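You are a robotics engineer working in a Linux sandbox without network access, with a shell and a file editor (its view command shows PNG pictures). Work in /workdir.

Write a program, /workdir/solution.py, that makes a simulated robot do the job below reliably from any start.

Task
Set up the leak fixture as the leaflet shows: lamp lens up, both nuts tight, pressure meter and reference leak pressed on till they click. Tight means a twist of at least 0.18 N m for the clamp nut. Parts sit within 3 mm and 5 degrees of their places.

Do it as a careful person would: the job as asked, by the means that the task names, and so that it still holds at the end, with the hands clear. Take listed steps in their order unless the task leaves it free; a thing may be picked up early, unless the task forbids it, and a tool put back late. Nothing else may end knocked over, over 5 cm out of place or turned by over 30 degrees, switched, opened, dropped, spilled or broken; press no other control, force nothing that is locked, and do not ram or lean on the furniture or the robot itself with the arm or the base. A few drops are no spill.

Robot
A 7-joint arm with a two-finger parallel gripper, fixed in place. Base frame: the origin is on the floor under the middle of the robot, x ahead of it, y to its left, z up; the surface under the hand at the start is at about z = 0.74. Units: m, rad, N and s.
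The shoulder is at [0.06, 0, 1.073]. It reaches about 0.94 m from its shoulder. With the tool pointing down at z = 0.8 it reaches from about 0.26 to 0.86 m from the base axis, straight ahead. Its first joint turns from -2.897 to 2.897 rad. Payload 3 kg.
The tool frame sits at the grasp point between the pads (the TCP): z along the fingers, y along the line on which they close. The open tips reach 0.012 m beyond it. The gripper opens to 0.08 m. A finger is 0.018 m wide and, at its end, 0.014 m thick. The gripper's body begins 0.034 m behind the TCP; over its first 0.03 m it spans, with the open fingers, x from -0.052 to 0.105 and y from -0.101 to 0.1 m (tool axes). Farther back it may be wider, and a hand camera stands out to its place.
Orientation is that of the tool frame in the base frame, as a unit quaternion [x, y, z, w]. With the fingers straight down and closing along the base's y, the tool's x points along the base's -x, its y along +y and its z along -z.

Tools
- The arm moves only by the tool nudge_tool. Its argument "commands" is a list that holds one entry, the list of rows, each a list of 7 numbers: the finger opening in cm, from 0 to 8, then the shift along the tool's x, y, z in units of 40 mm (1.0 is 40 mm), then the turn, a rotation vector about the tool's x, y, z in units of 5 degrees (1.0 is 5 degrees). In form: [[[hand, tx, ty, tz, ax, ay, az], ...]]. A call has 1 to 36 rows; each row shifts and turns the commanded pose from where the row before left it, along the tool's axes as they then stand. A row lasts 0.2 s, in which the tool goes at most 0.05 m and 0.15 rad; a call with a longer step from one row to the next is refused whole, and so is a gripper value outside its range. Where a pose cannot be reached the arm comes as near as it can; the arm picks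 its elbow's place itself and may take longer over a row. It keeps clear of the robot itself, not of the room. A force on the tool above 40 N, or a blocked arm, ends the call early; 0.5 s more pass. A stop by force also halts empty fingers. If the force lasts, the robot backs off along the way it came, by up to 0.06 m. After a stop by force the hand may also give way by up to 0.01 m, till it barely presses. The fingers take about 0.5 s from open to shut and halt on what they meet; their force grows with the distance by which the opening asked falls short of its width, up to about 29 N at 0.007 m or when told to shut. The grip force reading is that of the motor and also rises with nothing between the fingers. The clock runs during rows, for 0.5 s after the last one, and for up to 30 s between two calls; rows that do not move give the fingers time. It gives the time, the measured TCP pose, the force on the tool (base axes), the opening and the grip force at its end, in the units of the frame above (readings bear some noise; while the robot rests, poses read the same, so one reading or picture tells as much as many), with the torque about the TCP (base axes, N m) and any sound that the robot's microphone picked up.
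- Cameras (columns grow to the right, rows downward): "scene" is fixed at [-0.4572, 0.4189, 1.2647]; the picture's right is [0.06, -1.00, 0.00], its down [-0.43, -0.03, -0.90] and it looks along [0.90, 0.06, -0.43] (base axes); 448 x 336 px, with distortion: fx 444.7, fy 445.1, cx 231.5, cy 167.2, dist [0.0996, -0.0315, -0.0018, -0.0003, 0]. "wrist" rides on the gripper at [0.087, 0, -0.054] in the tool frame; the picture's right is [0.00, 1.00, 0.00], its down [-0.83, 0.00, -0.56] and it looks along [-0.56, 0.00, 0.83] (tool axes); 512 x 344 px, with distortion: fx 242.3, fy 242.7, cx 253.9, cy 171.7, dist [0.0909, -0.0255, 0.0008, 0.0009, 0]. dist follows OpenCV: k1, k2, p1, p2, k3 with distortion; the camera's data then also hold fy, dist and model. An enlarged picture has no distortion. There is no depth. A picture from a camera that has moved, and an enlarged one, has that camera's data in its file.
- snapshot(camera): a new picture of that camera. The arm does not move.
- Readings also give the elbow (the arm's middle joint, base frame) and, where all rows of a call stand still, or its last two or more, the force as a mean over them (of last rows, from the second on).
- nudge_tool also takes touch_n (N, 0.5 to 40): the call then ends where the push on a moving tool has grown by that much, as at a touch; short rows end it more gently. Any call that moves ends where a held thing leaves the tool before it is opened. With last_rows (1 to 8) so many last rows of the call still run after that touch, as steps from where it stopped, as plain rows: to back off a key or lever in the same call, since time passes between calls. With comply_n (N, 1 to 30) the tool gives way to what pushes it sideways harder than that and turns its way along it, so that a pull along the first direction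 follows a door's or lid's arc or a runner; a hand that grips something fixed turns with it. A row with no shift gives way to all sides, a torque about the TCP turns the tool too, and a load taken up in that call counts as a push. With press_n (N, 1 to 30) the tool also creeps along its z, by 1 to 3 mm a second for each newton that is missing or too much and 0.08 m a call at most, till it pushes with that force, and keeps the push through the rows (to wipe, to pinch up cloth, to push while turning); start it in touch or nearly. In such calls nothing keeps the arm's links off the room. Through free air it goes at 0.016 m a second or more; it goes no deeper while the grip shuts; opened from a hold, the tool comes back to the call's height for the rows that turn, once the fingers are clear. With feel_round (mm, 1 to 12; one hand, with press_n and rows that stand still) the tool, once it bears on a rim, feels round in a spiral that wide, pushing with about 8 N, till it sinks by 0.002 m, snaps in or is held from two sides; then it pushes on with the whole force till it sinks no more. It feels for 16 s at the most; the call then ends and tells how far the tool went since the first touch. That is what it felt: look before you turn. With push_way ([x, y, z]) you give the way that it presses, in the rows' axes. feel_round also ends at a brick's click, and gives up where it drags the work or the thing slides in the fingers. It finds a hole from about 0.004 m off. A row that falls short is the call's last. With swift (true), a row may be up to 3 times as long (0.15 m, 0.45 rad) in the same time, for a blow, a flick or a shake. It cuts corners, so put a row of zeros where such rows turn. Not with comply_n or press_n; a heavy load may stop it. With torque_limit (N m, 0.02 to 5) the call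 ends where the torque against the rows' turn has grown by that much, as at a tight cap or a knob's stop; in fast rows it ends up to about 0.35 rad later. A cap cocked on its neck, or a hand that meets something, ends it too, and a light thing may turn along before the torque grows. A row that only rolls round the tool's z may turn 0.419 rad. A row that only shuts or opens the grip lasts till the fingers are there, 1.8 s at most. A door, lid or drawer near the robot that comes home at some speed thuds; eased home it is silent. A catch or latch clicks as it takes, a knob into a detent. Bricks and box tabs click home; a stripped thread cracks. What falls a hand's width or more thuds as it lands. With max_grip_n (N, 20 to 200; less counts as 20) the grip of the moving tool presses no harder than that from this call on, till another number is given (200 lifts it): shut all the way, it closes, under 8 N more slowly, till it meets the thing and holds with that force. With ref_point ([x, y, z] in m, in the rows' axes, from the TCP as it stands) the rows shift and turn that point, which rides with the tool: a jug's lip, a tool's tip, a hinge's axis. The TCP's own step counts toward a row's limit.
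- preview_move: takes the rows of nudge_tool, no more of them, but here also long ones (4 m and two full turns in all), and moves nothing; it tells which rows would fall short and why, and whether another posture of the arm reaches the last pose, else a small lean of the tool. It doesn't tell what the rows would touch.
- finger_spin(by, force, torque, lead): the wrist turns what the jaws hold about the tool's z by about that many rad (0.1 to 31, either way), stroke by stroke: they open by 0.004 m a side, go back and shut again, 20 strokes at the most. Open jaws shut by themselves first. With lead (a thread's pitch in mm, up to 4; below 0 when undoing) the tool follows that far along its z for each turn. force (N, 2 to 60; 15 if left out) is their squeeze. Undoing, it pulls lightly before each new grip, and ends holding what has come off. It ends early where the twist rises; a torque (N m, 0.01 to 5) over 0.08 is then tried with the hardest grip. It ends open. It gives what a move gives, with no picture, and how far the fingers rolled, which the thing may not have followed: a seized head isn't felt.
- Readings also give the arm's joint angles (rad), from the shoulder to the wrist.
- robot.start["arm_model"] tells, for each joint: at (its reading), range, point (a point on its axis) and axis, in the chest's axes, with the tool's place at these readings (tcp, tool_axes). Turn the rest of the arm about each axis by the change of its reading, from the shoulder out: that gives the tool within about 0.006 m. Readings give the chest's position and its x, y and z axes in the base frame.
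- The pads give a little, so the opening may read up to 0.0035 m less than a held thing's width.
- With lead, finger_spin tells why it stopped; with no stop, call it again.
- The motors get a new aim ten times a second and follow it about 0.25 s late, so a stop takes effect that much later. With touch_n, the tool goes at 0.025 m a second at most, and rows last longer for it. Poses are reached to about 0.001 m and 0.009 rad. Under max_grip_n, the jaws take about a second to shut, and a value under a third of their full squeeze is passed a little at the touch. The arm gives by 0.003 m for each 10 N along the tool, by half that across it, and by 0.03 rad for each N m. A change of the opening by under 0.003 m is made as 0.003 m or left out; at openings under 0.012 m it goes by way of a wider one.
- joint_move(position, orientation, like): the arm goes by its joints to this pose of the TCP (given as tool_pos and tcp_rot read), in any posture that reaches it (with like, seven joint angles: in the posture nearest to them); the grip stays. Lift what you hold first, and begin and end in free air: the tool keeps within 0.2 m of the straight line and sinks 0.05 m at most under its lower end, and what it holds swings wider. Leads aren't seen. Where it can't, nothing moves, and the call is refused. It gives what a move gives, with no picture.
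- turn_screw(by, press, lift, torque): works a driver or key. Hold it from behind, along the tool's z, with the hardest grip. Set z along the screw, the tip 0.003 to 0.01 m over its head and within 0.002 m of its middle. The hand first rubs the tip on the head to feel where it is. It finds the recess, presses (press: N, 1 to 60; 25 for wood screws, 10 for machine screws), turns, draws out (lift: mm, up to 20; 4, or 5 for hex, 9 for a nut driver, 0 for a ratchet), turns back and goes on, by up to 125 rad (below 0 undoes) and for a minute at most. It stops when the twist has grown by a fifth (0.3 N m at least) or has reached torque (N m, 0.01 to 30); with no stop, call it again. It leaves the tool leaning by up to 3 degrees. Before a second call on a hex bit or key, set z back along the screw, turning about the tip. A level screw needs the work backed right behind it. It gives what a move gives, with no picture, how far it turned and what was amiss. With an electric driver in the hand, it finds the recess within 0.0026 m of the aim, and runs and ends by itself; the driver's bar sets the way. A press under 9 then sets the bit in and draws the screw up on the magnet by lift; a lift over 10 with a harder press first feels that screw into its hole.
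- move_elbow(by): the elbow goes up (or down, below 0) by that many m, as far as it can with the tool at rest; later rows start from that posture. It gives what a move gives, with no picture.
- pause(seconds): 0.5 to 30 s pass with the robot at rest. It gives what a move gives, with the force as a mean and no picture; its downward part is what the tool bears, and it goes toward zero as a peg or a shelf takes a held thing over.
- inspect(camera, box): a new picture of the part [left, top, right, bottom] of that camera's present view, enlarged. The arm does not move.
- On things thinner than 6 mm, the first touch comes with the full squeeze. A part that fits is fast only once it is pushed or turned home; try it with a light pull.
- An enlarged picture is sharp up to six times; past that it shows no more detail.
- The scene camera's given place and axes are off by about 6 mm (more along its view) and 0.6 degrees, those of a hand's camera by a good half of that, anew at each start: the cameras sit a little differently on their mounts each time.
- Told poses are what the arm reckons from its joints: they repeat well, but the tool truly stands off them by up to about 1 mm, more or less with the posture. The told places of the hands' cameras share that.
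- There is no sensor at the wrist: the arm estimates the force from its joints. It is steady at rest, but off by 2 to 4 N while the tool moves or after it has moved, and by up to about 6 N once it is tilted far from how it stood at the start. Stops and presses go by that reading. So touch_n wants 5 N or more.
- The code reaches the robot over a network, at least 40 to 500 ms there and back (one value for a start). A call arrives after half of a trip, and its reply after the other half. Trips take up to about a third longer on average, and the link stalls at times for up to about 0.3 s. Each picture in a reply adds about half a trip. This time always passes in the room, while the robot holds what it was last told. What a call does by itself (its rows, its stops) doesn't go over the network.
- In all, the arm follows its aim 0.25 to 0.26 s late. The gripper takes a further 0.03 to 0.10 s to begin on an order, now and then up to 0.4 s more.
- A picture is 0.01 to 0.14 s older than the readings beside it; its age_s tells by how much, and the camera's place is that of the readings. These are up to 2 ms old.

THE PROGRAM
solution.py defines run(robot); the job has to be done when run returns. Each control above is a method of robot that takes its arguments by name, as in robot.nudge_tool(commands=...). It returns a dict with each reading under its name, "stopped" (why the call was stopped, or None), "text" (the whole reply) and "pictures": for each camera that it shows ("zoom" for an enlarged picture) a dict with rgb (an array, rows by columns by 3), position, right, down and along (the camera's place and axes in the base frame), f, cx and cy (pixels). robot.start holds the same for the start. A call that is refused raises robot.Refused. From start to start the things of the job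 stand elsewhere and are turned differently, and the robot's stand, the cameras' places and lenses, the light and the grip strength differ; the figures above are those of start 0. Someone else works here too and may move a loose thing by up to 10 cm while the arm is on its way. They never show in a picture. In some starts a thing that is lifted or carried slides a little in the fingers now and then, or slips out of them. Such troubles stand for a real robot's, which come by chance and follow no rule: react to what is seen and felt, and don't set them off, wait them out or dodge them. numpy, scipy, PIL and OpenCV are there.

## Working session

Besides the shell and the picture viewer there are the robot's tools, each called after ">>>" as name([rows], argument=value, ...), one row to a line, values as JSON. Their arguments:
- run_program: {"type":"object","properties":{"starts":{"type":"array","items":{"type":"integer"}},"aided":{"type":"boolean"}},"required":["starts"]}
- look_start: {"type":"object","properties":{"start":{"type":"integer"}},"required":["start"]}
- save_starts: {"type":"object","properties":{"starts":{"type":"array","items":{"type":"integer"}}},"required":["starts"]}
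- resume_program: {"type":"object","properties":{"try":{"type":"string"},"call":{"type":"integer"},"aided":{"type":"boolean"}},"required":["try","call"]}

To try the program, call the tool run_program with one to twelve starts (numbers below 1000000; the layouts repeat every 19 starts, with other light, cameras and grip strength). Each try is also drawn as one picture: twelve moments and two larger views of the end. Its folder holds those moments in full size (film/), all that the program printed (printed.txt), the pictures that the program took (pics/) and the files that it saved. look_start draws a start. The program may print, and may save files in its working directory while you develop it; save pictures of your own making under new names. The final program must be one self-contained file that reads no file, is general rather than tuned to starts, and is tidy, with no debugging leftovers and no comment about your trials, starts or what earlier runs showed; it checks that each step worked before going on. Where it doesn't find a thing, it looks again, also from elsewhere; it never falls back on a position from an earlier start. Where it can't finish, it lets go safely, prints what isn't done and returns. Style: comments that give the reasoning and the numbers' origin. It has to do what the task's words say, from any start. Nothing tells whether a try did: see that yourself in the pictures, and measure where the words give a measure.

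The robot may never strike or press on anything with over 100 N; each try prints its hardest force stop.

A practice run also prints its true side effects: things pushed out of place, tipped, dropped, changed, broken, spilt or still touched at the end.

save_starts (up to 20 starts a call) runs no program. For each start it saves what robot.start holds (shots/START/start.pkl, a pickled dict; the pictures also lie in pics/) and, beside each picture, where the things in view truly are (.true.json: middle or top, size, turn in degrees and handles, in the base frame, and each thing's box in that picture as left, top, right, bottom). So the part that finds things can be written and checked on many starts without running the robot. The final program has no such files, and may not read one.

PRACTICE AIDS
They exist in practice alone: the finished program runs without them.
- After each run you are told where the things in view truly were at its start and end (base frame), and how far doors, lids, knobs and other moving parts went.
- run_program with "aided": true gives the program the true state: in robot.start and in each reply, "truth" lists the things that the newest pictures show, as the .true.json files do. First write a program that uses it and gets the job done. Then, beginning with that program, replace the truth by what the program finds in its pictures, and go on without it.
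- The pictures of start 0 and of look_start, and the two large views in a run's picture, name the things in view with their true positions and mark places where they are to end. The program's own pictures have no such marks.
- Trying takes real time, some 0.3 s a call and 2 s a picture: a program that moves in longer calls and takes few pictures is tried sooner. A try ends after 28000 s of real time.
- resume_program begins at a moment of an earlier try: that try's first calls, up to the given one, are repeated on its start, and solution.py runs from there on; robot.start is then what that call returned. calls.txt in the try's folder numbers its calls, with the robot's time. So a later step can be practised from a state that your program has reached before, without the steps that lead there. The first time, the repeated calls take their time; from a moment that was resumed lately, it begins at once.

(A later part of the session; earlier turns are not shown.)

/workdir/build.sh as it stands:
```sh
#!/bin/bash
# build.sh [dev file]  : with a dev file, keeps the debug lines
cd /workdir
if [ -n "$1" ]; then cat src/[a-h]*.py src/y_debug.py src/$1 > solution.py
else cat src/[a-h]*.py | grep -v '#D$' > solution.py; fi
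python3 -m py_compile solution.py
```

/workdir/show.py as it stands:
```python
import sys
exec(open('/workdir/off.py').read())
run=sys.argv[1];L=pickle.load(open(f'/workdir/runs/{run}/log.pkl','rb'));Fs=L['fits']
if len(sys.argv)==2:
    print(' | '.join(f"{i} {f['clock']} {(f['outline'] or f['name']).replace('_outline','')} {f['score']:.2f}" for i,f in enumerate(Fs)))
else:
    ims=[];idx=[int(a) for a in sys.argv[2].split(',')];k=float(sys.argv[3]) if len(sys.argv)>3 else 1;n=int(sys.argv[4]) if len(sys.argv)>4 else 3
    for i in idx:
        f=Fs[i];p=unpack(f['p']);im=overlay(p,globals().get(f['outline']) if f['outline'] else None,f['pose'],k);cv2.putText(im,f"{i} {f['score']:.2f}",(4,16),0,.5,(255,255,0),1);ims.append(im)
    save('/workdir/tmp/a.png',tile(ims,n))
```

```bash
cd /workdir && cat src/g_plan.py; cat src/y_debug.py src/z_full.py; cat tmp/sum.sh
```

```text
# ---------------------------------------------------------------------------
# Choosing how to hold a part. The hand points straight down where it can, and
# leans to reach far, to stand up what lies, or to keep clear of something.
# Choices are weighed by a cost, in which a millimetre of lost room counts 1.
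# ---------------------------------------------------------------------------

PAD = 8.0      # the pads bear from 5 to 11 mm beyond the TCP, and the tips touch at 13
SPARE = 14.0   # the jaws open this much wider than the part
PITCHES = (0, 15, 25, -15, -25, -35, -45)  # beyond these the camera or the black box meets the mat


def leaning(tool):
    """An attitude of the hand, and how far under the TCP the mat has to be to leave it 7 mm and the fingers 1 mm."""
    return tool, min(lowest(placed(HAND, tool)) - 7, lowest(placed(fingers(0, 0), tool)) - 1)


LEANS = [leaning(hand(0, pitch)) for pitch in range(-60, 41, 2)]
ROLLS = [leaning(hand(0) @ turn(x=roll)) for roll in (-45, 45)]  # on edge, the bar tips over at 30 degrees


@dataclass(eq=False)
class Place:
    """Where a part belongs."""
    name: str
    kind: Kind
    seat: np.ndarray   # in the fixture's frame
    lead: float        # this far above that, the part first meets its guides
    play: float = 0.0  # the fingers may stop short by this much, for it slides home by itself


NUT_PLACES = (Place('nut on the blue side', NUT, shift(x=-POST_X, z=STUD_TOP - 9), 9.0),  # where the thread begins
              Place('nut on the red side', NUT, shift(x=POST_X, z=STUD_TOP - 9), 9.0))
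# In the leaflet's order. The bell, 30 mm high, carries the bar, and first meets the lamp's top.
PLACES = (Place('nest', NEST, shift(z=PLATE_TOP), DOWEL_TOP - PLATE_TOP),
          Place('seal ring', RING, shift(z=PLATE_TOP + NEST_DECK), NEST_TOP - NEST_DECK, 12.0),
          Place('lamp', LAMP, shift(z=PLATE_TOP + NEST_FLOOR), NEST_TOP - NEST_FLOOR, 10.0),
          Place('bell', BELL, shift(z=BAR_SEAT - 30), 18.5),
          Place('bar', BAR, shift(z=BAR_SEAT), STUD_TOP - BAR_SEAT),
          *NUT_PLACES,
          Place('pressure meter', METER, shift(-PORT_X, PORT_Y, PORT_TOP), NIPPLE_TOP - PORT_TOP),
          Place('reference leak', LEAK, shift(PORT_X, PORT_Y, PORT_TOP), NIPPLE_TOP - PORT_TOP))


@dataclass(eq=False)
class Grip:
    tool: np.ndarray
    hold: np.ndarray  # the part's pose in the tool frame, once the jaws have shut on it
    opening: float
    family: tuple     # the grips of a family differ only by a turn that leaves the part looking the same
    cost: float
    skew: float = 0.0
    drag: tuple = (0.0, 0.0, 0.0)  # the open fingers shift the part this far before they shut


def cheapest(options, judge):
    """Of pairs of cost and option, the one that costs least once `judge` has added to that."""
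    winner, least = None, np.inf
    for cost, option in sorted(options, key=lambda pair: pair[0]):
        if cost >= least:
            break
        cost += judge(option)
        if cost < least:
            winner, least = option, cost
    return winner, least


def dip(pitch):
    """How far the lowest corner of the fingers lies under the middle between the pads."""
    return 5 * np.cos(np.radians(pitch)) + 9 * np.sin(np.radians(abs(pitch)))


def ring_grips(ring, seal_rest):
    """One finger inside the wall and one outside: deep, with the wall over free air, or just by the tips.
    To make room for the inner finger, the ring is drawn over the side of its rest, but not so far that it tips off."""
    is_on_rest = bool(seal_rest is not None and gap(seal_rest, ring.pose) < 20 and tilt_of(ring.pose) < 5)
    for facing, side, pitch in itertools.product(range(0, 360, 15), (1, -1), (0, 15, 22, 30, -15, -22)):
        across = 27.0 * side * hand(facing)[:3, 1]
        wall = ring.pose @ shift(*across)
        if ring.rest is None:  # it hangs on the collar, and the pads level it as they shut
            wall = shift(*wall[:3, 3]) @ turn(z=bearing(wall[:3, 0]))
        shallow, deep = dip(pitch) + 0.6, dip(pitch) - 3.5  # held any deeper, the ring would jam on the collar
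        for height, drag, cost in [(shallow, 0, 30), (deep, 0, 0)] + [(deep, 6, 0), (deep, 12, 0)] * is_on_rest:
            attitude = shift(z=height) @ hand(facing, pitch) @ shift(z=-PAD)
            aside = drag * heading(bearing(wall[:3, :3] @ across))
            if not drag or abs(apply(inv(seal_rest), ring.pose[:3, 3] + aside)[1]) < SEAL_REST[0].half[1]:
                yield Grip(shift(*aside) @ wall @ attitude, inv(shift(*across) @ attitude), 13.0, (side, pitch, height),
                           cost + abs(pitch) / 3, drag=aside)


def hooked(hold):
    """The pose of a held ring from the collar's rim, when the inner finger touches that and the far side
    dips 4 mm under it. On the ring's 59 mm, each degree of tilt lowers the far side by a millimetre."""
    toward = turn(z=bearing(apply(inv(hold), [0, 0, PAD])))
    tilt = 5.0 - lowest(placed(fingers(4, 4), inv(hold)))
    return toward @ shift(x=-1.5, z=tilt / 2 - 4) @ turn(y=-tilt) @ inv(toward)


def grips_of(thing, table, awry):
    """The ways to take a part. With `awry`, also those in which the jaws turn it as they shut."""
    kind, frame, tumbled = thing.kind, thing.waist(), thing.has_tumbled()
    floor = max(table, lowest(thing.solids()) + NEST_DECK * (kind is NEST and not tumbled))
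    is_oblong = kind is BAR or is_lying(thing.pose) or kind is NEST and tumbled
    most = {LEAK: 45, BAR: 30}.get(kind, 0) * (awry and is_oblong)
    # A tumbled nest is taken nearer to one end: that would meet the gripper's body, or the collar the fingers.
    offsets = (0,) if kind is not NEST or not tumbled else (-35, 35) if thing.is_on_edge() else (-15, 15)
    facings, pitches = (0, 180) if is_oblong else range(0, 360, 10), PITCHES + (30, -50) * tumbled
    for facing, pitch, skew, offset in itertools.product(facings, pitches, range(-most, most + 1, 15), offsets):
        opening = thing.width() / np.cos(np.radians(skew)) + 18 * np.tan(np.radians(abs(skew))) + SPARE
        middle = shift(*offset * thing.pose[:3, 0]) @ frame
        middle = raised(middle, max(0.0, floor + 1.7 + dip(pitch) - middle[2, 3]))
        attitude = hand(facing, pitch) @ shift(z=-PAD)
        cost = abs(pitch) / 3 + abs(skew) / 2 + 20 * (kind is BAR and pitch > 15)  # then the bar blinds the camera
        if opening <= 80:
            yield Grip(middle @ turn(z=skew) @ attitude, inv(middle @ attitude) @ thing.pose, opening,
                       (pitch, facing if is_oblong else facing % 180 * (kind is NEST), offset), cost, skew)


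def nearest_rest(kind, hold, tilt=0.0):
    """How to set down a held part as nearly at this tilt as the hand can lean without meeting the mat. From taking
    to letting go that makes some 80 degrees, so what is upside down takes two goes. Sideways the hand is too wide
    to lean so near the mat: a nest or bar that stood on edge is let go from up to 30 mm above it."""
    held, rests = surround(placed(kind.solids, hold), 0), []
    for tool, depth in LEANS + ROLLS * (kind.period == 180):
        points = apply(tool, held)
        if points[:, 2].min() < depth or abs(tool[0, 2]) < 0.01:
            rests.append(shift(*-points[:, :2].mean(0), -min(points[:, 2].min(), depth)) @ tool @ hold)
    return min(rests, key=lambda rest: abs(tilt_of(rest) - tilt))


class Planner:
    def __init__(self, bench):
        self.bench, self.arm = bench, bench.arm
        self.tried = []  # where the hand has taken and set down parts: what has to be done again has not served

    def staleness(self, tool):
        """It costs as much as all the room to repeat a pose, so that a second try is made another way."""
        changes = [six_of(inv(other) @ tool) for other in self.tried]
        return 15 * sum(np.linalg.norm(change[:3]) < 10 and np.linalg.norm(change[3:]) < 12 for change in changes)

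    def twist(self, tool):
        """It costs a little to turn the hand away from the middle of the last joint's range."""
        return abs(self.arm.split(tool)[6] - self.arm.outward(tool[:3, 3])) / 40

    def stretch(self, tool):
        """With the elbow at 1 rad the arm has 25 mm of reach left, at 0.75 rad only 7 mm."""
        joints = self.arm.posture(tool)
        return np.inf if joints is None else 30 * max(0.0, 1.0 - joints[3]) + 100 * max(0.0, 0.75 - joints[3])

    def trouble(self, tool, thing, opening, play=0.0):
        """What a pose for taking or letting go costs in lack of room and in stretch."""
        room = self.bench.room(tool, thing.width(), opening, thing, play)
        return 15 - room + self.stretch(tool) if room > 5.5 else np.inf

    def delivery(self, thing, hold, place):
        """The turn about the upright with which a part so held best goes on its seat, or None, and its cost."""
        seat = raised(self.bench.seat(place), place.lead * (thing.kind is RING))
        holding = hooked(hold) @ inv(hold) if thing.kind is RING else inv(hold)
        others = self.bench.solids(but=thing)

        def judge(yaw):
            tool = seat @ turn(z=yaw) @ holding
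            cost = self.trouble(tool, thing, thing.width() + 10, place.play)
            if cost == np.inf:
                return cost
            points = apply(raised(seat, place.lead), surround(thing.kind.solids, 0)[::5])
            return cost + 30 * hidden(points, (raised(tool, place.lead) @ self.arm.camera)[:3, 3], others).mean()

        yaws = (0, 180) if thing.kind.period == 180 else range(0, 360, 8)
        return cheapest([(self.twist(seat @ turn(z=yaw) @ holding), yaw) for yaw in yaws], judge)

    def grip(self, thing, place=None):
        """The best way to take a part so that it can go straight to this place, or to take it at all."""
        deliveries = {}
        if place is not None and thing.has_tumbled():
            return None, np.inf

        def judge(grip):
            if deliveries.get(grip.family) == np.inf:
                return np.inf
            cost = self.trouble(grip.tool, thing, grip.opening)
            if cost < np.inf and np.any(grip.drag):
                cost += self.stretch(shift(*-grip.drag) @ grip.tool)
            if cost == np.inf or clearance(HAND, placed(thing.kind.solids, grip.hold), 5.0) < 5:
                return np.inf
            if grip.skew and clearance(placed(thing.kind.solids, grip.tool @ grip.hold),
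                                       self.bench.solids(but=thing), 5.0) < 5:
                return np.inf
            if place is not None and grip.family not in deliveries:
                deliveries[grip.family] = self.delivery(thing, grip.hold, place)[1]
            if thing.has_tumbled() and grip.family not in deliveries:
                deliveries[grip.family] = 1.5 * tilt_of(nearest_rest(thing.kind, grip.hold))
            return cost + deliveries.get(grip.family, 0.0)

        grips = (ring_grips(thing, self.bench.seal_rest) if thing.kind is RING
                 else grips_of(thing, self.bench.table, awry=place is None))
        options = [(grip.cost + self.twist(grip.tool) + self.staleness(grip.tool), grip) for grip in grips]
        return cheapest(options, judge)

    def draw(self, thing):
        """A pose with the shut fingertips on a part's top, and the shift that brings the part within reach."""
        out, others = self.arm.outward(thing.middle()), self.bench.solids(but=thing)
        top = np.r_[thing.middle()[:2], surround(thing.solids(), 0)[:, 2].max()]
        # The leaning tips bear 5 mm short of the pads' middle. Near the part's edge they may tip it up.
        tools = [(2 * short, shift(*top + (5 - short) * heading(out) + dip(pitch) * UP)
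                  @ hand(out + 180 * (pitch < 0) + aside, pitch) @ shift(z=-PAD))
                 for short in (0, 4, 8) for pitch in (25, 30, 35, -35, -45) for aside in (0, 8, -8, 15, -15, 22, -22)]
        tool = cheapest(tools, lambda tool: self.trouble(raised(tool, -6), thing, 0.0))[0]

        def judge(way):
            room = min(clearance(placed(thing.solids(), shift(*part * way)), others, 30.0) for part in (0.33, 0.67, 1))
            return 30 - room + self.trouble(shift(*way) @ tool, thing, 0.0) if room > 4 else np.inf

        ways = [-length * heading(out + aside) for length in (40, 60, 80, 100) for aside in range(-45, 46, 15)]
        mat = np.r_[top[:2], self.bench.table] + grid(80, 10.0)  # it must not come near the table's edge
        ways = [(self.arm.radius(top + way) / 2, way) for way in ways if self.bench.mat_share(mat + 2 * way) > 0.3]
        way = None if tool is None else cheapest(ways, judge)[0]
        if way is None:
            raise Failure(f'the {thing.kind.name} is out of reach')
        return tool, way

    def spare_spot(self, thing, hold, rest, place):
        """A pose on the bare mat in which the held part can be set down and then taken as its place needs, or None."""
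        arm, bench, held = self.arm, self.bench, thing.pose
        size = max(solid.half.max() for solid in thing.kind.solids)
        disc = grid(size + 20, 10.0)
        out = arm.outward(bench.fixture[:3, 3])
        spots = [arm.shoulder * [1, 1, 0] + bench.table * UP + radius * heading(out + aside)
                 for radius in range(440, 701, 20) for aside in range(-40, 41, 3)]
        others = bench.solids(but=thing)
        spots = [spot for spot in spots if min(solid.distance(spot[None] + 10 * UP) for solid in others) > size + 45]
        # The way there is shorter, and lower, if it doesn't lead over the fixture.
        plate = placed(FIXTURE, bench.fixture)[0]
        spots.sort(key=lambda spot: np.linalg.norm(spot - held[:3, 3])
                   + 200 * (plate.distance(np.linspace(spot, np.r_[held[:2, 3], spot[2]], 20)) < size))

        def judge(pose):
            cost = self.trouble(pose @ inv(hold), thing, thing.width() + 10, max(place.play, 4.0))
            if cost < np.inf and (thing.kind.period == 180 or is_lying(rest)):
                thing.pose = pose
                cost += np.clip(self.grip(thing, None if thing.has_tumbled() else place)[1] - 25, 0, 100)
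                thing.pose = held
            return cost

        tried, best, least = [], None, np.inf
        for spot in spots:
            if len(tried) > 12 or least < 15:
                break
            if all(np.linalg.norm(spot - other) > 45 for other in tried) and bench.mat_share(spot + disc) > 0.97:
                tried.append(spot)
                poses = [shift(*spot) @ turn(z=yaw) @ rest for yaw in range(0, 360, 30)]
                costs = [self.twist(pose @ inv(hold)) + self.staleness(pose @ inv(hold)) for pose in poses]
                pose, cost = cheapest(zip(costs, poses), judge)
                best, least = (pose, cost) if cost < least else (best, least)
        if best is not None:
            self.tried.append(best @ inv(hold))
        return best


import pickle, time
_ARM=[]
def dbg(*a):
    with open('dbg.txt','a') as f: print('%6.1f'%(_ARM[0].reply['clock'] if _ARM else 0),*a,file=f)
    log(*a)
def log(*a):
    with open('log.txt','a') as f: print('%6.1f'%(_ARM[0].reply['clock'] if _ARM else 0),*a,file=f)
np.set_printoptions(suppress=True,linewidth=200)
_init=Arm.__init__
def _init2(self,robot):
    _init(self,robot);_ARM[:]=[self]
Arm.__init__=_init2
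_fit=fit;FITS=[]
def fit(outline,pictures,pose,*a,**k):
    r=_fit(outline,pictures,pose,*a,**k)
    if outline is not leaflet_outline:
        p=pictures[0]
        FITS.append(dict(p=dict(p.__dict__,rgb=p.rgb.astype(np.uint8)),outline=outline.__name__ if outline.__name__!='seen' else [c.cell_contents.__name__ for c in outline.__closure__ if callable(c.cell_contents)][0],start=pose,pose=r[0],score=r[1],clock=_ARM[0].reply['clock'],args=a))
    return r
def dump(**k):
    pickle.dump(dict(fits=FITS,**k),open('log.pkl','wb'))
def snap(name,box=((-45,-60,-10),(45,60,45))):
    arm=_ARM[0];p=arm.look(apply(arm.pose,box_corners(box)) if box else None)
    FITS.append(dict(p=dict(p.__dict__,rgb=p.rgb.astype(np.uint8)),outline=None,name=name,pose=None,score=0,clock=arm.reply['clock']))
def scene(name,size=90):
    arm=_ARM[0];d=arm.scene;c=apply(inv(camera_pose(d)),arm.pose[:3,3]);u=c[:2]/c[2]*d['f']+[d['cx'],d['cy']]
    u=np.clip(u,[size/2,size*3/8],[448-size/2,336-size*3/8]);h=np.array([size/2,size*3/8])
    p=Picture(arm.robot.inspect(camera='scene',box=np.r_[u-h,u+h].round().astype(int).tolist())['pictures']['zoom'])
    FITS.append(dict(p=dict(p.__dict__,rgb=p.rgb.astype(np.uint8)),outline=None,name=name,pose=None,score=0,clock=arm.reply['clock']))
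def tail(reply=None):
    t=(reply or _ARM[0].reply)['text'].split('chest axes')[-1].split('\n',1)
    return ' | '.join(l for l in t[1].split('\n') if not l.startswith('stops so far')) if len(t)>1 else ''
class Counter:
    def __init__(s,robot,n=0): s._r=robot;s.n=n;s.start=robot.start;s.Refused=robot.Refused
    def __getattr__(s,name):
        f=getattr(s._r,name)
        def call(**k):
            s.n+=1
            r=f(**k)
            if name!='inspect': log('#%d'%s.n,name,{a:b for a,b in k.items() if a!='commands'},len(k['commands'][0]) if 'commands' in k else '','->',r.get('clock'),r.get('opening'),r.get('grip_force'),r.get('force'),r.get('torque'),'Q',*np.round(r.get('joint angles',[0]*7),2),'EQ',tail(r))
            return r
        return call
class _P(pickle.Pickler):
    def persistent_id(s,o):
        if isinstance(o,Counter): return ('robot',0)
        if isinstance(o,Kind): return ('kind',KINDS.index(o))
        if isinstance(o,Place): return ('place',PLACES.index(o))
        if isinstance(o,type) and globals().get(o.__name__) is o and o.__module__==__name__: return ('class',o.__name__)
def checkpoint(name,obj):
    n=_ARM[0].robot.n
    with open(f'cp_{name}.pkl','wb') as f: _P(f).dump((n,obj))
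    log('CHECKPOINT',name,n)
def restore(robot,path):
    r=Counter(robot)
    class U(pickle.Unpickler):
        def persistent_load(s,p): return {'robot':lambda k:r,'kind':lambda k:KINDS[k],'place':lambda k:PLACES[k],'class':lambda k:globals()[k]}[p[0]](p[1])
    r.n,obj=U(open('/workdir/runs/'+path,'rb')).load()
    _ARM[:]=[obj.arm]
    return obj
_persist=persist
SPIN=True
def persist(hands,name,place,action):
    names=[s[0] for s in steps_of(hands)]
    if 'tighten' in name and not SPIN: return
    checkpoint(str(names.index(name)),hands)
    _persist(hands,name,place,action)
def steps(hands,first,last=99):
    try:
        for s in steps_of(hands)[first:last]: persist(hands,*s)
    except Failure as f: print('FAILURE',f)
_run=run


def run(robot):
    try: _run(Counter(robot))
    finally: dump()
#!/bin/bash
# sum.sh RUN
for d in /workdir/runs/$1_start*; do echo "$(basename $d) tight:$(grep -c 'spun.*True' $d/dbg.txt) snap:$(grep -cE 'heard.*(snap|click)' $d/log.txt) thud:$(grep -c 'thud' $d/log.txt) elbow:$(grep -c ' elbow ' $d/dbg.txt)/$(grep -c 'reposed' $d/dbg.txt) aside:$(grep ' aside ' $d/dbg.txt | awk '{printf "%s,",$NF}') drawn:$(grep -c drawn $d/dbg.txt) ins:$(grep -cE ' (in|hook) ' $d/dbg.txt) minfix:$(grep ' fixture ' $d/dbg.txt | awk '{print $NF}' | sort -n | head -2 | tr '\n' ' ')minplaced:$(grep PLACED $d/dbg.txt | awk '{print $NF}' | sort -n | head -2| tr '\n' ' ')mingauge:$(grep ' gauge ' $d/dbg.txt | awk '{print $NF}' | sort -n | head -2| tr '\n' ' ')"; done
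```

```bash
cd /workdir && awk '$1>235 && $1<275' runs/067_start111/log.txt | cut -c1-200 | grep -v ' #' | head -40; python3 show.py 067_start111 | awk '$2>235 && $2<275'
```

```text
 240.2 stop [ 1.9 -0.8  4.2  0.4  0.2  0.3] [ 1.2  0.6 -0.4]
 240.2 PLACED bar [ 0.8 -0.1  0.4 -1.  -0.1 -0.9] 0.84
 240.2 CHECKPOINT 6 151
 240.2 plan nut True (0, 0, 0) 0 0 r 625
 240.2 travel [139 137 130 113 103  94  84]
 245.3 gauge nut [ 0.1  0.3 -0.7  0.   0.  -0.1] 1.0
 250.7 close [0. 0. 0.] [ 0.75  0.69 -1.64  0.4  -0.08  0.06] 0.0
 250.7 TROUBLE it is not between the fingers
 253.3 plan nut True (0, 0, 0) 0 0 r 625
 253.3 travel [72 78]
 255.3 recognise [('nut', 0, 1.0), ('nut', 90, 0.38), ('nut', 180, 0.33)] [752.  89. 740.]
 255.3 gauge nut [ -0.    0.   -0.1   0.    0.  -19.8] 1.0
 255.3 TROUBLE it has to be taken another way
 260.6 plan nut True (0, 0, 0) 0 0 r 696
 260.6 travel [130 108]
 262.6 gauge nut [ 1.4  0.3 -0.4  0.   0.  19.9] 1.0
 268.0 close [-0.04  0.19  0.18] [ 0.68  0.6  -1.27  0.37 -0.06  0.3 ] 1.0
 269.9 closed 30.4 38.5 [ 2.2 -0.6  1.2]
 271.3 hold [-0.5   0.13 19.92] [ 0.17  0.32 -0.18 -0.37 -0.09  0.13] 1.0 30.4
 271.3 travel [ 70  70  70  93  98 124 136 152]
```

```bash
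cd /workdir && grep -n '' runs/067_start110/dbg.txt | cut -c1-170 | sed -n '1,70p'; python3 show.py 067_start110 | awk '$2>50 && $2<190' | head -50
```

```text
1:   2.9 fixture [-0.99 -0.06 -0.98  0.    0.    0.11] 0.82
2:  30.5 plan nest True (0, 40, 0) 0 1 r 765
3:  39.6 gauge nest [ 1.1 -1.1 -1.1  0.   0.  -0. ] 0.97
4:  45.4 closed 49.5 22.8 [-1.4 -0.4  0.1]
5:  51.5 fixture [ 1.39 -0.35 -0.69  0.02 -0.14  0.01] 0.94
6:  56.4 in [ 0.6 -0.1  0.3  0.   0.  -0.1] [-4.4 -1.3 10.1]
7:  61.0 PLACED nest [ 0.4 -0.4  0.4 -0.   0.1  0.3] 0.95
8:  61.0 plan seal ring True (-1, 15, np.float64(3.659000537368028)) 0.0 16 r 813
9:  71.2 gauge seal ring [ 1.5  1.1 -0.5  0.   0.  -0. ] 0.98
10:  81.0 closed 0.0 11.0 [-0.9 -0.8 -0.9]
11:  82.0 TROUBLE the fingers did not shut on it
12:  83.8 plan seal ring True (-1, 15, np.float64(3.659000537368028)) 0.0 17 r 814
13:  91.0 gauge seal ring [ 0.1 -0.  -0.1  0.2  0.1  0.1] 1.0
14:  91.0 TROUBLE it has to be taken another way
15:  94.2 plan seal ring True (1, -15, np.float64(3.659000537368028)) 0.0 18 r 800
16: 100.8 gauge seal ring [-0.9  0.2 -0.1 -0.1  0.3 -0. ] 0.99
17: 107.9 closed 4.4 23.0 [ 1.5 -1.1  0. ]
18: 116.2 fixture [-0.05 -0.2   0.32  0.04  0.03 -0.03] 0.73
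19: 122.4 hook 7.0 [ 1.  -0.3 11.2  7.2 -0.5  0.1]
20: 126.4 PLACED seal ring [ 1.1 -0.2  6.4 12.9 -2.3 79.6] 0.98
21: 126.4 TROUBLE it does not sit right
22: 132.5 PLACED seal ring [  0.8  -0.7   6.4  12.8  -3.7 -59.5] 1.0
23: 132.5 plan seal ring True (1, 0, np.float64(5.6)) 0.0 40 r 675
24: 139.7 gauge seal ring [ 0.3  0.2  0.4 -0.5  0.1 -0. ] 1.0
25: 145.7 closed 4.1 23.2 [-1.5 -1.1  0.6]
26: 148.6 fixture [ 0.43  0.56  0.02  0.01 -0.04  0.06] 0.94
27: 155.1 hook 4.2 [ 0.6  0.6 10.7  3.1 -0.2  0.4]
28: 159.0 PLACED seal ring [ 0.7  0.5  0.2  0.  -0.2  0. ] 0.98
29: 159.0 plan lamp True (0, 0, 0) 0 7 r 787
30: 163.2 gauge lamp [ 0.9 -1.  -0.7  0.   0.   0. ] 0.98
31: 168.9 closed 41.1 22.7 [-1.4 -1.2  2.2]
32: 174.7 fixture [-0.45 -0.57 -0.15 -0.04 -0.01 -0.22] 0.86
33: 180.9 in [-0.3 -0.2  2.  -0.1  0.1  0. ] [-2.4 -0.5  7.7]
34: 184.9 PLACED lamp [-0.5 -0.7  0.   0.1 -0.2  0. ] 1.0
35: 184.9 plan bell True (0, 0, 0) 0 6 r 759
36: 190.2 gauge bell [ 1.2  1.5 -0.4  0.   0.   0. ] 0.91
37: 195.9 closed 57.0 22.8 [-0.4  0.1  1.1]
38: 202.9 fixture [ 0.14  0.31  0.01 -0.05  0.02  0.11] 0.88
39: 207.7 in [ 1.1  0.3  0.2  0.  -0.3 -0.2] [-5.4 -0.6 11.7]
40: 211.8 PLACED bell [ 1.  -0.8  0.3  0.1  0.   0. ] 0.91
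41: 211.8 plan bar True (0, 0, 0) 0 11 r 708
42: 216.3 gauge bar [-0.9 -0.6 -1.1  0.   0.  -0. ] 0.97
43: 222.3 closed 23.6 22.8 [-0.5  0.9  0. ]
44: 229.8 fixture [ 0.02 -0.48  0.06  0.04 -0.07  0.13] 0.81
45: 236.6 in [-0.4  0.5  0.6 -0.7 -0.1  0. ] [-2.5 -3.7 11.7]
46: 240.7 PLACED bar [-0.3 -0.7  0.2 -0.2 -0.4 -0. ] 0.92
47: 240.7 plan nut True (0, 0, 0) 0 0 r 545
48: 245.8 gauge nut [ 0.3  0.5 -0.8  0.   0.  -0.1] 1.0
49: 251.6 closed 30.6 23.2 [-1.5  0.2  0. ]
50: 256.2 fixture [-0.16  1.   -0.08  0.    0.13 -0.09] 0.97
51: 260.4 in [-0.4  0.2  0.   0.1  0.2  0.3] [-4.5 -3.1  8.1]
52: 264.3 PLACED nut [-0.2  0.   0.2 -0.   0.3 -0.1] 1.0
53: 264.3 plan nut True (-15, 0, 0) 0 10 r 799
54: 273.3 gauge nut [ 0.7 -0.7 -0.   0.   0.  -0.2] 1.0
55: 278.5 closed 31.3 23.2 [-0.2 -1.1  1.7]
56: 291.9 fixture [-0.07 -0.67  0.23  0.01  0.09  0.02] 0.92
57: 296.1 in [-0.3  0.1 -0.4  0.1  0.2  0.4] [-4.4 -0.3  7.9]
58: 300.2 PLACED nut [-0.2  0.4 -0.8  0.2  0.4  1. ] 1.0
59: 302.5 fixture [-0.21  0.61 -0.18  0.03 -0.01 -0.02] 0.96
60: 368.1 spun 17.802 False 3.9 1.0 fingers rolled: 17.802 | strokes: 7
61: 440.1 spun 17.977 False 0.6 1.0 fingers rolled: 17.977 | strokes: 7
62: 466.5 spun 1.728 True -0.0 0.97 fingers rolled: 1.728 | strokes: 3 | stopped: the twist at the wrist rose to the torque asked for
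63: 472.4 fixture [ 0.42 -0.76  0.07  0.09 -0.12  0.01] 0.92
64: 541.3 spun 17.802 False 3.8 1.0 fingers rolled: 17.802 | strokes: 7
65: 615.4 spun 17.802 False 0.4 0.95 fingers rolled: 17.802 | strokes: 7
66: 650.2 spun 2.601 True -0.1 1.0 fingers rolled: 2.601 | strokes: 4 | stopped: the twist at the wrist rose to the torque asked for
67: 655.3 fixture [-0.43  0.76 -0.25 -0.06  0.13 -0.  ] 0.98
68: 703.3 spun 5.306 True 0.3 1.0 fingers rolled: 5.306 | strokes: 6 | stopped: the twist at the wrist rose to the torque asked for
69: 705.2 plan pressure meter True (-15, 0, 0) 0 9 r 728
70: 712.4 gauge pressure meter [ 0.8 -1.1 -1.   0.   0.   0. ] 0.9
```

```bash
cd /workdir && awk '$1>60 && $1<101' runs/067_start110/log.txt | cut -c1-230; sed -n '70,100p' runs/067_start110/dbg.txt | cut -c1-170
```

```text
  61.0 stop [ 0.9 -0.9  3.9  0.5  0.4 -0.2] [-0.6 -0.3  1.3]
  61.0 PLACED nest [ 0.4 -0.4  0.4 -0.   0.1  0.3] 0.95
  61.0 CHECKPOINT 2 47
  61.0 plan seal ring True (-1, 15, np.float64(3.659000537368028)) 0.0 16 r 813
  61.0 travel [109 139 136  94  91  88  85]
  61.0 #48 nudge_tool {} 16 -> 71.2 0.0133 0.1 [1.0, -0.9, -0.2] [0.11, -0.07, -0.19] Q 1.36 0.99 -0.23 1.25 -0.04 0.77 1.01 EQ 
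  71.2 recognise [('seal ring', 0, 0.98)] [359. 755. 740.]
  71.2 gauge seal ring [ 1.5  1.1 -0.5  0.   0.  -0. ] 0.98
  71.2 rest [360.9 756.6 739.1   0.    0.   10. ] 1.0
  71.2 #51 nudge_tool {} 6 -> 73.8 0.0133 0.1 [0.7, -0.2, 0.3] [0.2, 0.09, -0.22] Q 1.35 1.13 -0.22 1.12 -0.04 0.76 1.03 EQ 
  73.8 line_up [-0.35  0.    0.76]
  73.8 #53 nudge_tool {'touch_n': 6} 6 -> 75.8 0.0133 0.1 [-0.7, 1.1, 1.6] [-0.16, -0.12, -0.05] Q 1.35 1.15 -0.22 1.1 -0.03 0.76 1.03 EQ 
  75.8 #54 nudge_tool {} 5 -> 77.4 0.0133 0.1 [-1.9, -0.7, -0.3] [0.22, -0.3, -0.24] Q 1.37 1.11 -0.25 1.2 0.0 0.71 1.0 EQ 
  77.4 #55 nudge_tool {} 2 -> 78.4 0.0133 0.1 [-1.8, -1.0, -0.6] [0.14, -0.26, -0.25] Q 1.37 1.11 -0.25 1.19 0.0 0.71 1.0 EQ 
  78.4 #56 nudge_tool {'touch_n': 6} 4 -> 79.8 0.0133 0.0 [-0.9, -0.9, -1.0] [0.14, -0.36, -0.15] Q 1.36 1.12 -0.25 1.18 0.0 0.71 1.0 EQ 
  79.8 #57 nudge_tool {'max_grip_n': 20} 1 -> 81.0 0.0 11.0 [-0.9, -0.8, -0.9] [0.14, -0.35, -0.15] Q 1.36 1.12 -0.25 1.18 0.0 0.71 1.0 EQ 
  81.0 closed 0.0 11.0 [-0.9 -0.8 -0.9]
  81.0 #58 nudge_tool {} 1 -> 82.0 0.0129 0.0 [-0.8, -0.9, -1.0] [0.14, -0.34, -0.15] Q 1.36 1.12 -0.25 1.18 0.0 0.71 1.0 EQ 
  82.0 TROUBLE the fingers did not shut on it
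  82.0 #59 nudge_tool {} 6 -> 83.8 0.0129 0.1 [0.6, -1.0, -0.4] [0.05, 0.22, -0.23] Q 1.37 1.02 -0.26 1.24 -0.0 0.76 1.0 EQ 
  83.8 plan seal ring True (-1, 15, np.float64(3.659000537368028)) 0.0 17 r 814
  83.8 travel [76 82]
  83.8 #60 nudge_tool {} 4 -> 91.0 0.0129 0.0 [-2.3, 0.6, 1.1] [0.07, -0.27, -0.25] Q 1.3 0.99 -0.18 1.26 -0.04 0.7 0.72 EQ 
  91.0 recognise [('seal ring', 33, 0.97)] [362. 720. 740.]
  91.0 recognise [('seal ring', 0, 0.3), ('seal ring', 21, 0.99), ('seal ring', 33, 1.0)] [365. 740. 740.]
  91.0 gauge seal ring [ 0.1 -0.  -0.1  0.2  0.1  0.1] 1.0
  91.0 TROUBLE it has to be taken another way
  91.0 #64 nudge_tool {} 6 -> 94.2 0.0129 0.1 [-2.3, -0.9, 1.2] [0.05, -0.19, -0.31] Q 1.3 0.9 -0.18 1.28 -0.04 0.76 0.71 EQ 
  94.2 plan seal ring True (1, -15, np.float64(3.659000537368028)) 0.0 18 r 800
  94.2 travel [134 126 116 106  95]
  94.2 #65 nudge_tool {} 11 -> 100.8 0.0129 0.0 [-1.4, 0.1, 0.2] [0.06, -0.12, -0.29] Q 1.04 1.07 0.21 1.07 0.08 0.9 -0.11 EQ 
 100.8 recognise [('seal ring', 0, 0.32), ('seal ring', 21, 0.99), ('seal ring', 33, 0.99)] [365. 740. 740.]
 100.8 gauge seal ring [-0.9  0.2 -0.1 -0.1  0.3 -0. ] 0.99
 100.8 #68 nudge_tool {} 6 -> 103.4 0.0129 0.0 [0.4, -0.4, 3.0] [0.02, 0.15, -0.14] Q 1.04 1.16 0.22 1.04 0.08 0.84 -0.13 EQ 
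 712.4 gauge pressure meter [ 0.8 -1.1 -1.   0.   0.   0. ] 0.9
 717.6 closed 36.9 23.3 [-2.3 -1.8  0.1]
 733.1 fixture [-0.33 -0.09  0.27 -0.09 -0.09  0.05] 0.72
 737.7 in [-0.3 -0.3  1.7 -0.1  0.2  0.4] [-0.4 -1.5 11.2]
 739.7 pressed [-2.  -4.7 23.2] True
 743.8 PLACED pressure meter [ 0.  -0.3  1.9 -0.6 -0.8  0. ] 0.86
 743.8 plan reference leak False (25, 0, 0) -15 19 r 834
 747.0 elbow [ 0.475  0.527  0.36   2.047 -0.766  0.515 -1.808]
 753.7 gauge reference leak [ 1.5 -1.9 -1.1 -0.2  0.  -0. ] 1.0
 759.0 closed 21.3 23.2 [-0.1 -0.8 -0.7]
 760.1 hold 0.86 [ 3.3 -1.1  6.7  0.4 21.2  0.4]
 760.1 aside 91
```

```bash
cd /workdir && ./build.sh z_full.py && cat src/a_geom.py src/d_find.py
```

```text
"""Set up the leak fixture as its leaflet shows.

The leaflet's order is: nest on the dowels, seal ring round its collar, lamp in the nest with the lens up, bell, bar
over the studs, both nuts tight, pressure meter on the blue port and reference leak on the red one.

Every part has to go onto guides with about 2 mm of lead-in, which is less than the cameras' told places are off by.
So the hand camera is first calibrated on the fingers, and each thing is measured by fitting its outline to an
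enlarged picture from close by: before it is taken, in the fingers, over its place, and after it is let go. A step
that this doesn't bear out is started over: a part that has been moved or has fallen is looked for again, and
righted if it has tumbled.
"""
import copy
import itertools
from dataclasses import dataclass
from functools import partial

import cv2
import numpy as np
from scipy.ndimage import gaussian_filter1d
from scipy.spatial.transform import Rotation

# ---------------------------------------------------------------------------
# Geometry. Lengths are millimetres and angles degrees throughout; the robot's
# metres are converted where they come in and go out. Poses are 4 x 4 matrices.
# ---------------------------------------------------------------------------

UP = np.array([0.0, 0.0, 1.0])


def shift(x=0.0, y=0.0, z=0.0):
    pose = np.eye(4)
    pose[:3, 3] = x, y, z
    return pose


def turn(x=0.0, y=0.0, z=0.0):
    """The pose of a rotation vector."""
    pose = np.eye(4)
    pose[:3, :3] = Rotation.from_rotvec([x, y, z], degrees=True).as_matrix()
    return pose


def step(six):
    """The pose of three shifts and a rotation vector."""
    return shift(*six[:3]) @ turn(*six[3:])


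def six_of(pose):
    return np.r_[pose[:3, 3], Rotation.from_matrix(pose[:3, :3]).as_rotvec(degrees=True)]


def inv(pose):
    return np.linalg.inv(pose)


def apply(pose, points):
    return np.asarray(points, float) @ pose[:3, :3].T + pose[:3, 3]


def unit(vectors):
    return vectors / np.maximum(np.linalg.norm(vectors, axis=-1, keepdims=True), 1e-9)


def bearing(vector):
    """The level direction of a vector, from the x axis; `heading` is the reverse."""
    return np.degrees(np.arctan2(vector[1], vector[0]))


def heading(angle):
    return np.array([np.cos(np.radians(angle)), np.sin(np.radians(angle)), 0.0])


def wrap(angle, period=360.0):
    return (angle + period / 2) % period - period / 2


def tilt_of(pose):
    """How far the z axis of a pose leans from upright."""
    return float(np.degrees(np.arccos(np.clip(pose[2, 2], -1, 1))))


def is_lying(pose):
    """Neither upright nor upside down. No part stays put at a lean under 20 degrees."""
    return 20 < tilt_of(pose) < 160


def gap(a, b):
    """The level distance between two poses."""
    return np.linalg.norm(a[:2, 3] - b[:2, 3])


# ---------------------------------------------------------------------------
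# Finding things by colour and outline.
# ---------------------------------------------------------------------------

SURE = 0.55     # the share of an outline that has to lie on edges ...
CERTAIN = 0.78  # ... and the share that only the right thing, in the right pose, comes up to


def colours(picture):
    """Masks of the colours that tell the things apart; hue is in degrees, the rest from 0 to 1. The bounds lie
    about midway between the things' colours, which leaves room for the light and the camera's colour cast."""
    hue, purity, value = np.moveaxis(cv2.cvtColor(cv2.GaussianBlur(picture.rgb, (0, 0), 0.7) / 255,
                                                  cv2.COLOR_RGB2HSV), -1, 0)
    hue = wrap(hue - 150) + 150  # from -30 to 330, so that red doesn't straddle the ends
    masks = {
        'mat': (hue > 130) & (hue < 180) & (purity > 0.33),
        'red': (hue < 8) & (purity > 0.5) & (value > 0.2),
        'orange': (hue >= 8) & (hue < 33) & (purity > 0.42) & (value > 0.2),
        'yellow': (hue >= 33) & (hue < 68) & (purity > 0.5) & (value > 0.3),
        'brass': (hue >= 25) & (hue < 95) & (purity > 0.4) & (value > 0.12),
        'cream': (hue > 35) & (hue < 85) & (purity > 0.1) & (purity < 0.48) & (value > 0.3),
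        'blue': (hue > 200) & (hue < 240) & (purity > 0.42) & (value > 0.15),
        'grey': (purity < 0.3) & (value > 0.25),
        'black': (purity < 0.4) & (value <= 0.25),
    }
    return {name: mask & (picture.clear > 0) for name, mask in masks.items()}


def blobs(picture, mask, z, area, narrowest=0.0):
    """The middles of a mask's patches that cover about `area` mm^2 of the level z.

    The mask is first drawn as seen from above, 2 mm to a pixel, and rid of all that is
    narrower than `narrowest`: the tape marks, and the fringes of other things.
    """
    rows, columns = mask.shape
    corners = picture.on_level(list(itertools.product((0, columns), (0, rows))), z)[:, :2]
    corners = corners.clip(picture.camera[:2, 3] - 600, picture.camera[:2, 3] + 600)
    origin, size = corners.min(0), (np.ptp(corners, axis=0) / 2 + 2).astype(int)
    warp = cv2.getPerspectiveTransform(
        np.float32(list(itertools.product((0, columns), (0, rows // 2)))),
        np.float32((picture.on_level(list(itertools.product((0, columns), (0, rows // 2))), z)[:, :2] - origin) / 2))
    plan = (cv2.warpPerspective(mask.astype(np.float32), warp, size.tolist()) > 0.4).astype(np.uint8)
    plan = cv2.morphologyEx(plan, cv2.MORPH_CLOSE, np.ones((3, 3)))
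    disc = cv2.getStructuringElement(cv2.MORPH_ELLIPSE, (int(narrowest / 4) * 2 + 1,) * 2)
    _, _, stats, middles = cv2.connectedComponentsWithStats(cv2.morphologyEx(plan, cv2.MORPH_OPEN, disc))
    sizes = 4 * stats[:, cv2.CC_STAT_AREA] / area
    return [np.r_[origin + 2 * middle, z] for middle, size in zip(middles[1:], sizes[1:]) if 0.35 < size < 3.2]


def share(picture, mask, points):
    """The share of these points that show the mask's colour."""
    pixels = picture.project(points)
    u, v = np.round(pixels[picture.shows(pixels, 1)]).astype(int).T
    return mask[v, u].sum() / len(points)


def spot_fixture(picture, table):
    """A red and a blue disc, 160 mm apart on a grey plate."""
    masks = colours(picture)
    face = np.array([[x, y, PLATE_TOP] for x in range(-100, 101, 20) for y in range(-70, 41, 15)], float)
    best, best_score = None, 0.5
    for red in blobs(picture, masks['red'], table + 25, 300):
        for blue in blobs(picture, masks['blue'], table + 25, 300):
            if abs(np.linalg.norm(red - blue) - 2 * PORT_X) < 14:
                pose = shift(*((red + blue) / 2 - 25 * UP)) @ turn(z=bearing(red - blue)) @ shift(y=-PORT_Y)
                if share(picture, masks['grey'], apply(pose, face)) > 0.7:
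                    pose, score = fit(fixture_outline, [picture], pose, [9, 9, 6, 0, 0, 3], 5.0)
                    if score > best_score:
                        best, best_score = pose, score
    return best


def spot_leaflet(pictures, fixture):
    """It stands behind the fixture, facing the same way."""
    poses = [fixture @ shift(y=220) @ turn(z=yaw) @ turn(x=-LEAFLET_LEAN) for yaw in np.arange(-15, 16, 2.0)]
    pose = search(leaflet_outline, pictures, poses, grid(30, 1, 5 * fixture[:3, 0], 3 * fixture[:3, 1])[::2], 4.0)
    return fit(leaflet_outline, pictures, pose, [8, 8, 0, 0, 0, 3], 8.0)


def mask_of(kind, masks):
    return np.any([masks[name] for name in kind.colours], 0)


def candidates(kind, picture, masks, table):
    """The places on the mat where a patch has about a part's colour and size."""
    mask = mask_of(kind, masks)
    narrowest = 0 if kind is RING else 0.58 * kind.span
    return [point - kind.level * UP for point in blobs(picture, mask, table + kind.level, kind.area, narrowest)]


def is_coloured(kind, picture, pose):
    """Whether the picture has a part's colour where it would be: the seal ring's outline is much like the bell's."""
    covered = (picture.clear > 0) & (picture.without([surround(placed(kind.solids, pose), -1)]).clear == 0)
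    least = {RING: 0.12, METER: 0.3, LEAK: 0.3}.get(kind, 0.5)  # a ring is mostly hole; the others are part metal
    return mask_of(kind, colours(picture))[covered].sum() > least * covered.sum()


def shows_tip(picture, pose):
    """Whether the leak's end that faces the camera shows brass if, and only if, this pose makes it the tip."""
    tip_faces = apply(inv(pose), picture.camera[:3, 3])[2] > 22
    end = apply(pose, grid(5, 1.0) + 43 * tip_faces * UP)
    log('brass', tip_faces, round(share(picture, colours(picture)['brass'], end), 2))  #D
    return (share(picture, colours(picture)['brass'], end) > 0.08) == tip_faces


def locate(kind, rest, picture, point, reach, yaws=None):
    """The pose and the score of a part that rests this way within `reach` of a point on the mat."""
    lying = is_lying(rest)
    if yaws is None:
        spacing = {BAR: 2.0, NEST: 4.0}.get(kind, 10.0 if lying else 4.0)  # the ends of a long part swing farther
        yaws = np.arange(0, 360 if lying and kind is not BAR else max(kind.period, 1), spacing)
    spins = (0, 7, 14) if kind is NUT and lying else (0,)
    poses = [shift(*point) @ turn(z=yaw) @ rest @ turn(z=spin) for yaw in yaws for spin in spins]
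    poses = [search(kind.outline, [picture], poses, grid(reach, 2.0))]
    if lying and kind in (LAMP, BELL, LEAK):  # their two ends have much the same outline
        poses.append(poses[0] @ inv(rest) @ turn(z=180) @ rest)
    if lying and kind is LEAK:
        poses = [max(poses, key=partial(shows_tip, picture))]
    leans = lying and kind is RING  # on anything, and so at any angle
    slack, reach = ([3, 3, 5, 8, 8, 0], 3.0) if leans else ([3, 3, 1.5, 0, 0, 4], 2.0)
    pose, score = best_of(fit(kind.outline, [picture], pose, slack, reach, shift(*(pose @ inv(rest))[:3, 3]))
                          for pose in poses)
    return pose, score * is_coloured(kind, picture, pose)


def recognise(kinds, picture, point, reach):
    """Which of some kinds of part is at a point on the mat, and how it rests there: pose, score, kind and rest."""
    def merit(entry):
        # In doubt, a part rests as it was laid out. The outline of a plain underside fits the top as well.
        _, score, kind, rest = entry
        return score + (score > SURE and rest is kind.rests[0]) * (0.25 if kind in (LAMP, NEST) else 0.04)

    found = [(*locate(kind, rest, picture, point, reach), kind, rest) for kind in kinds for rest in kind.rests]
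    log('recognise', [(k.name, round(tilt_of(r)), round(float(s), 2)) for _, s, k, r in found if s > 0.3], point.round())  #D
    return max(found, key=merit)
```

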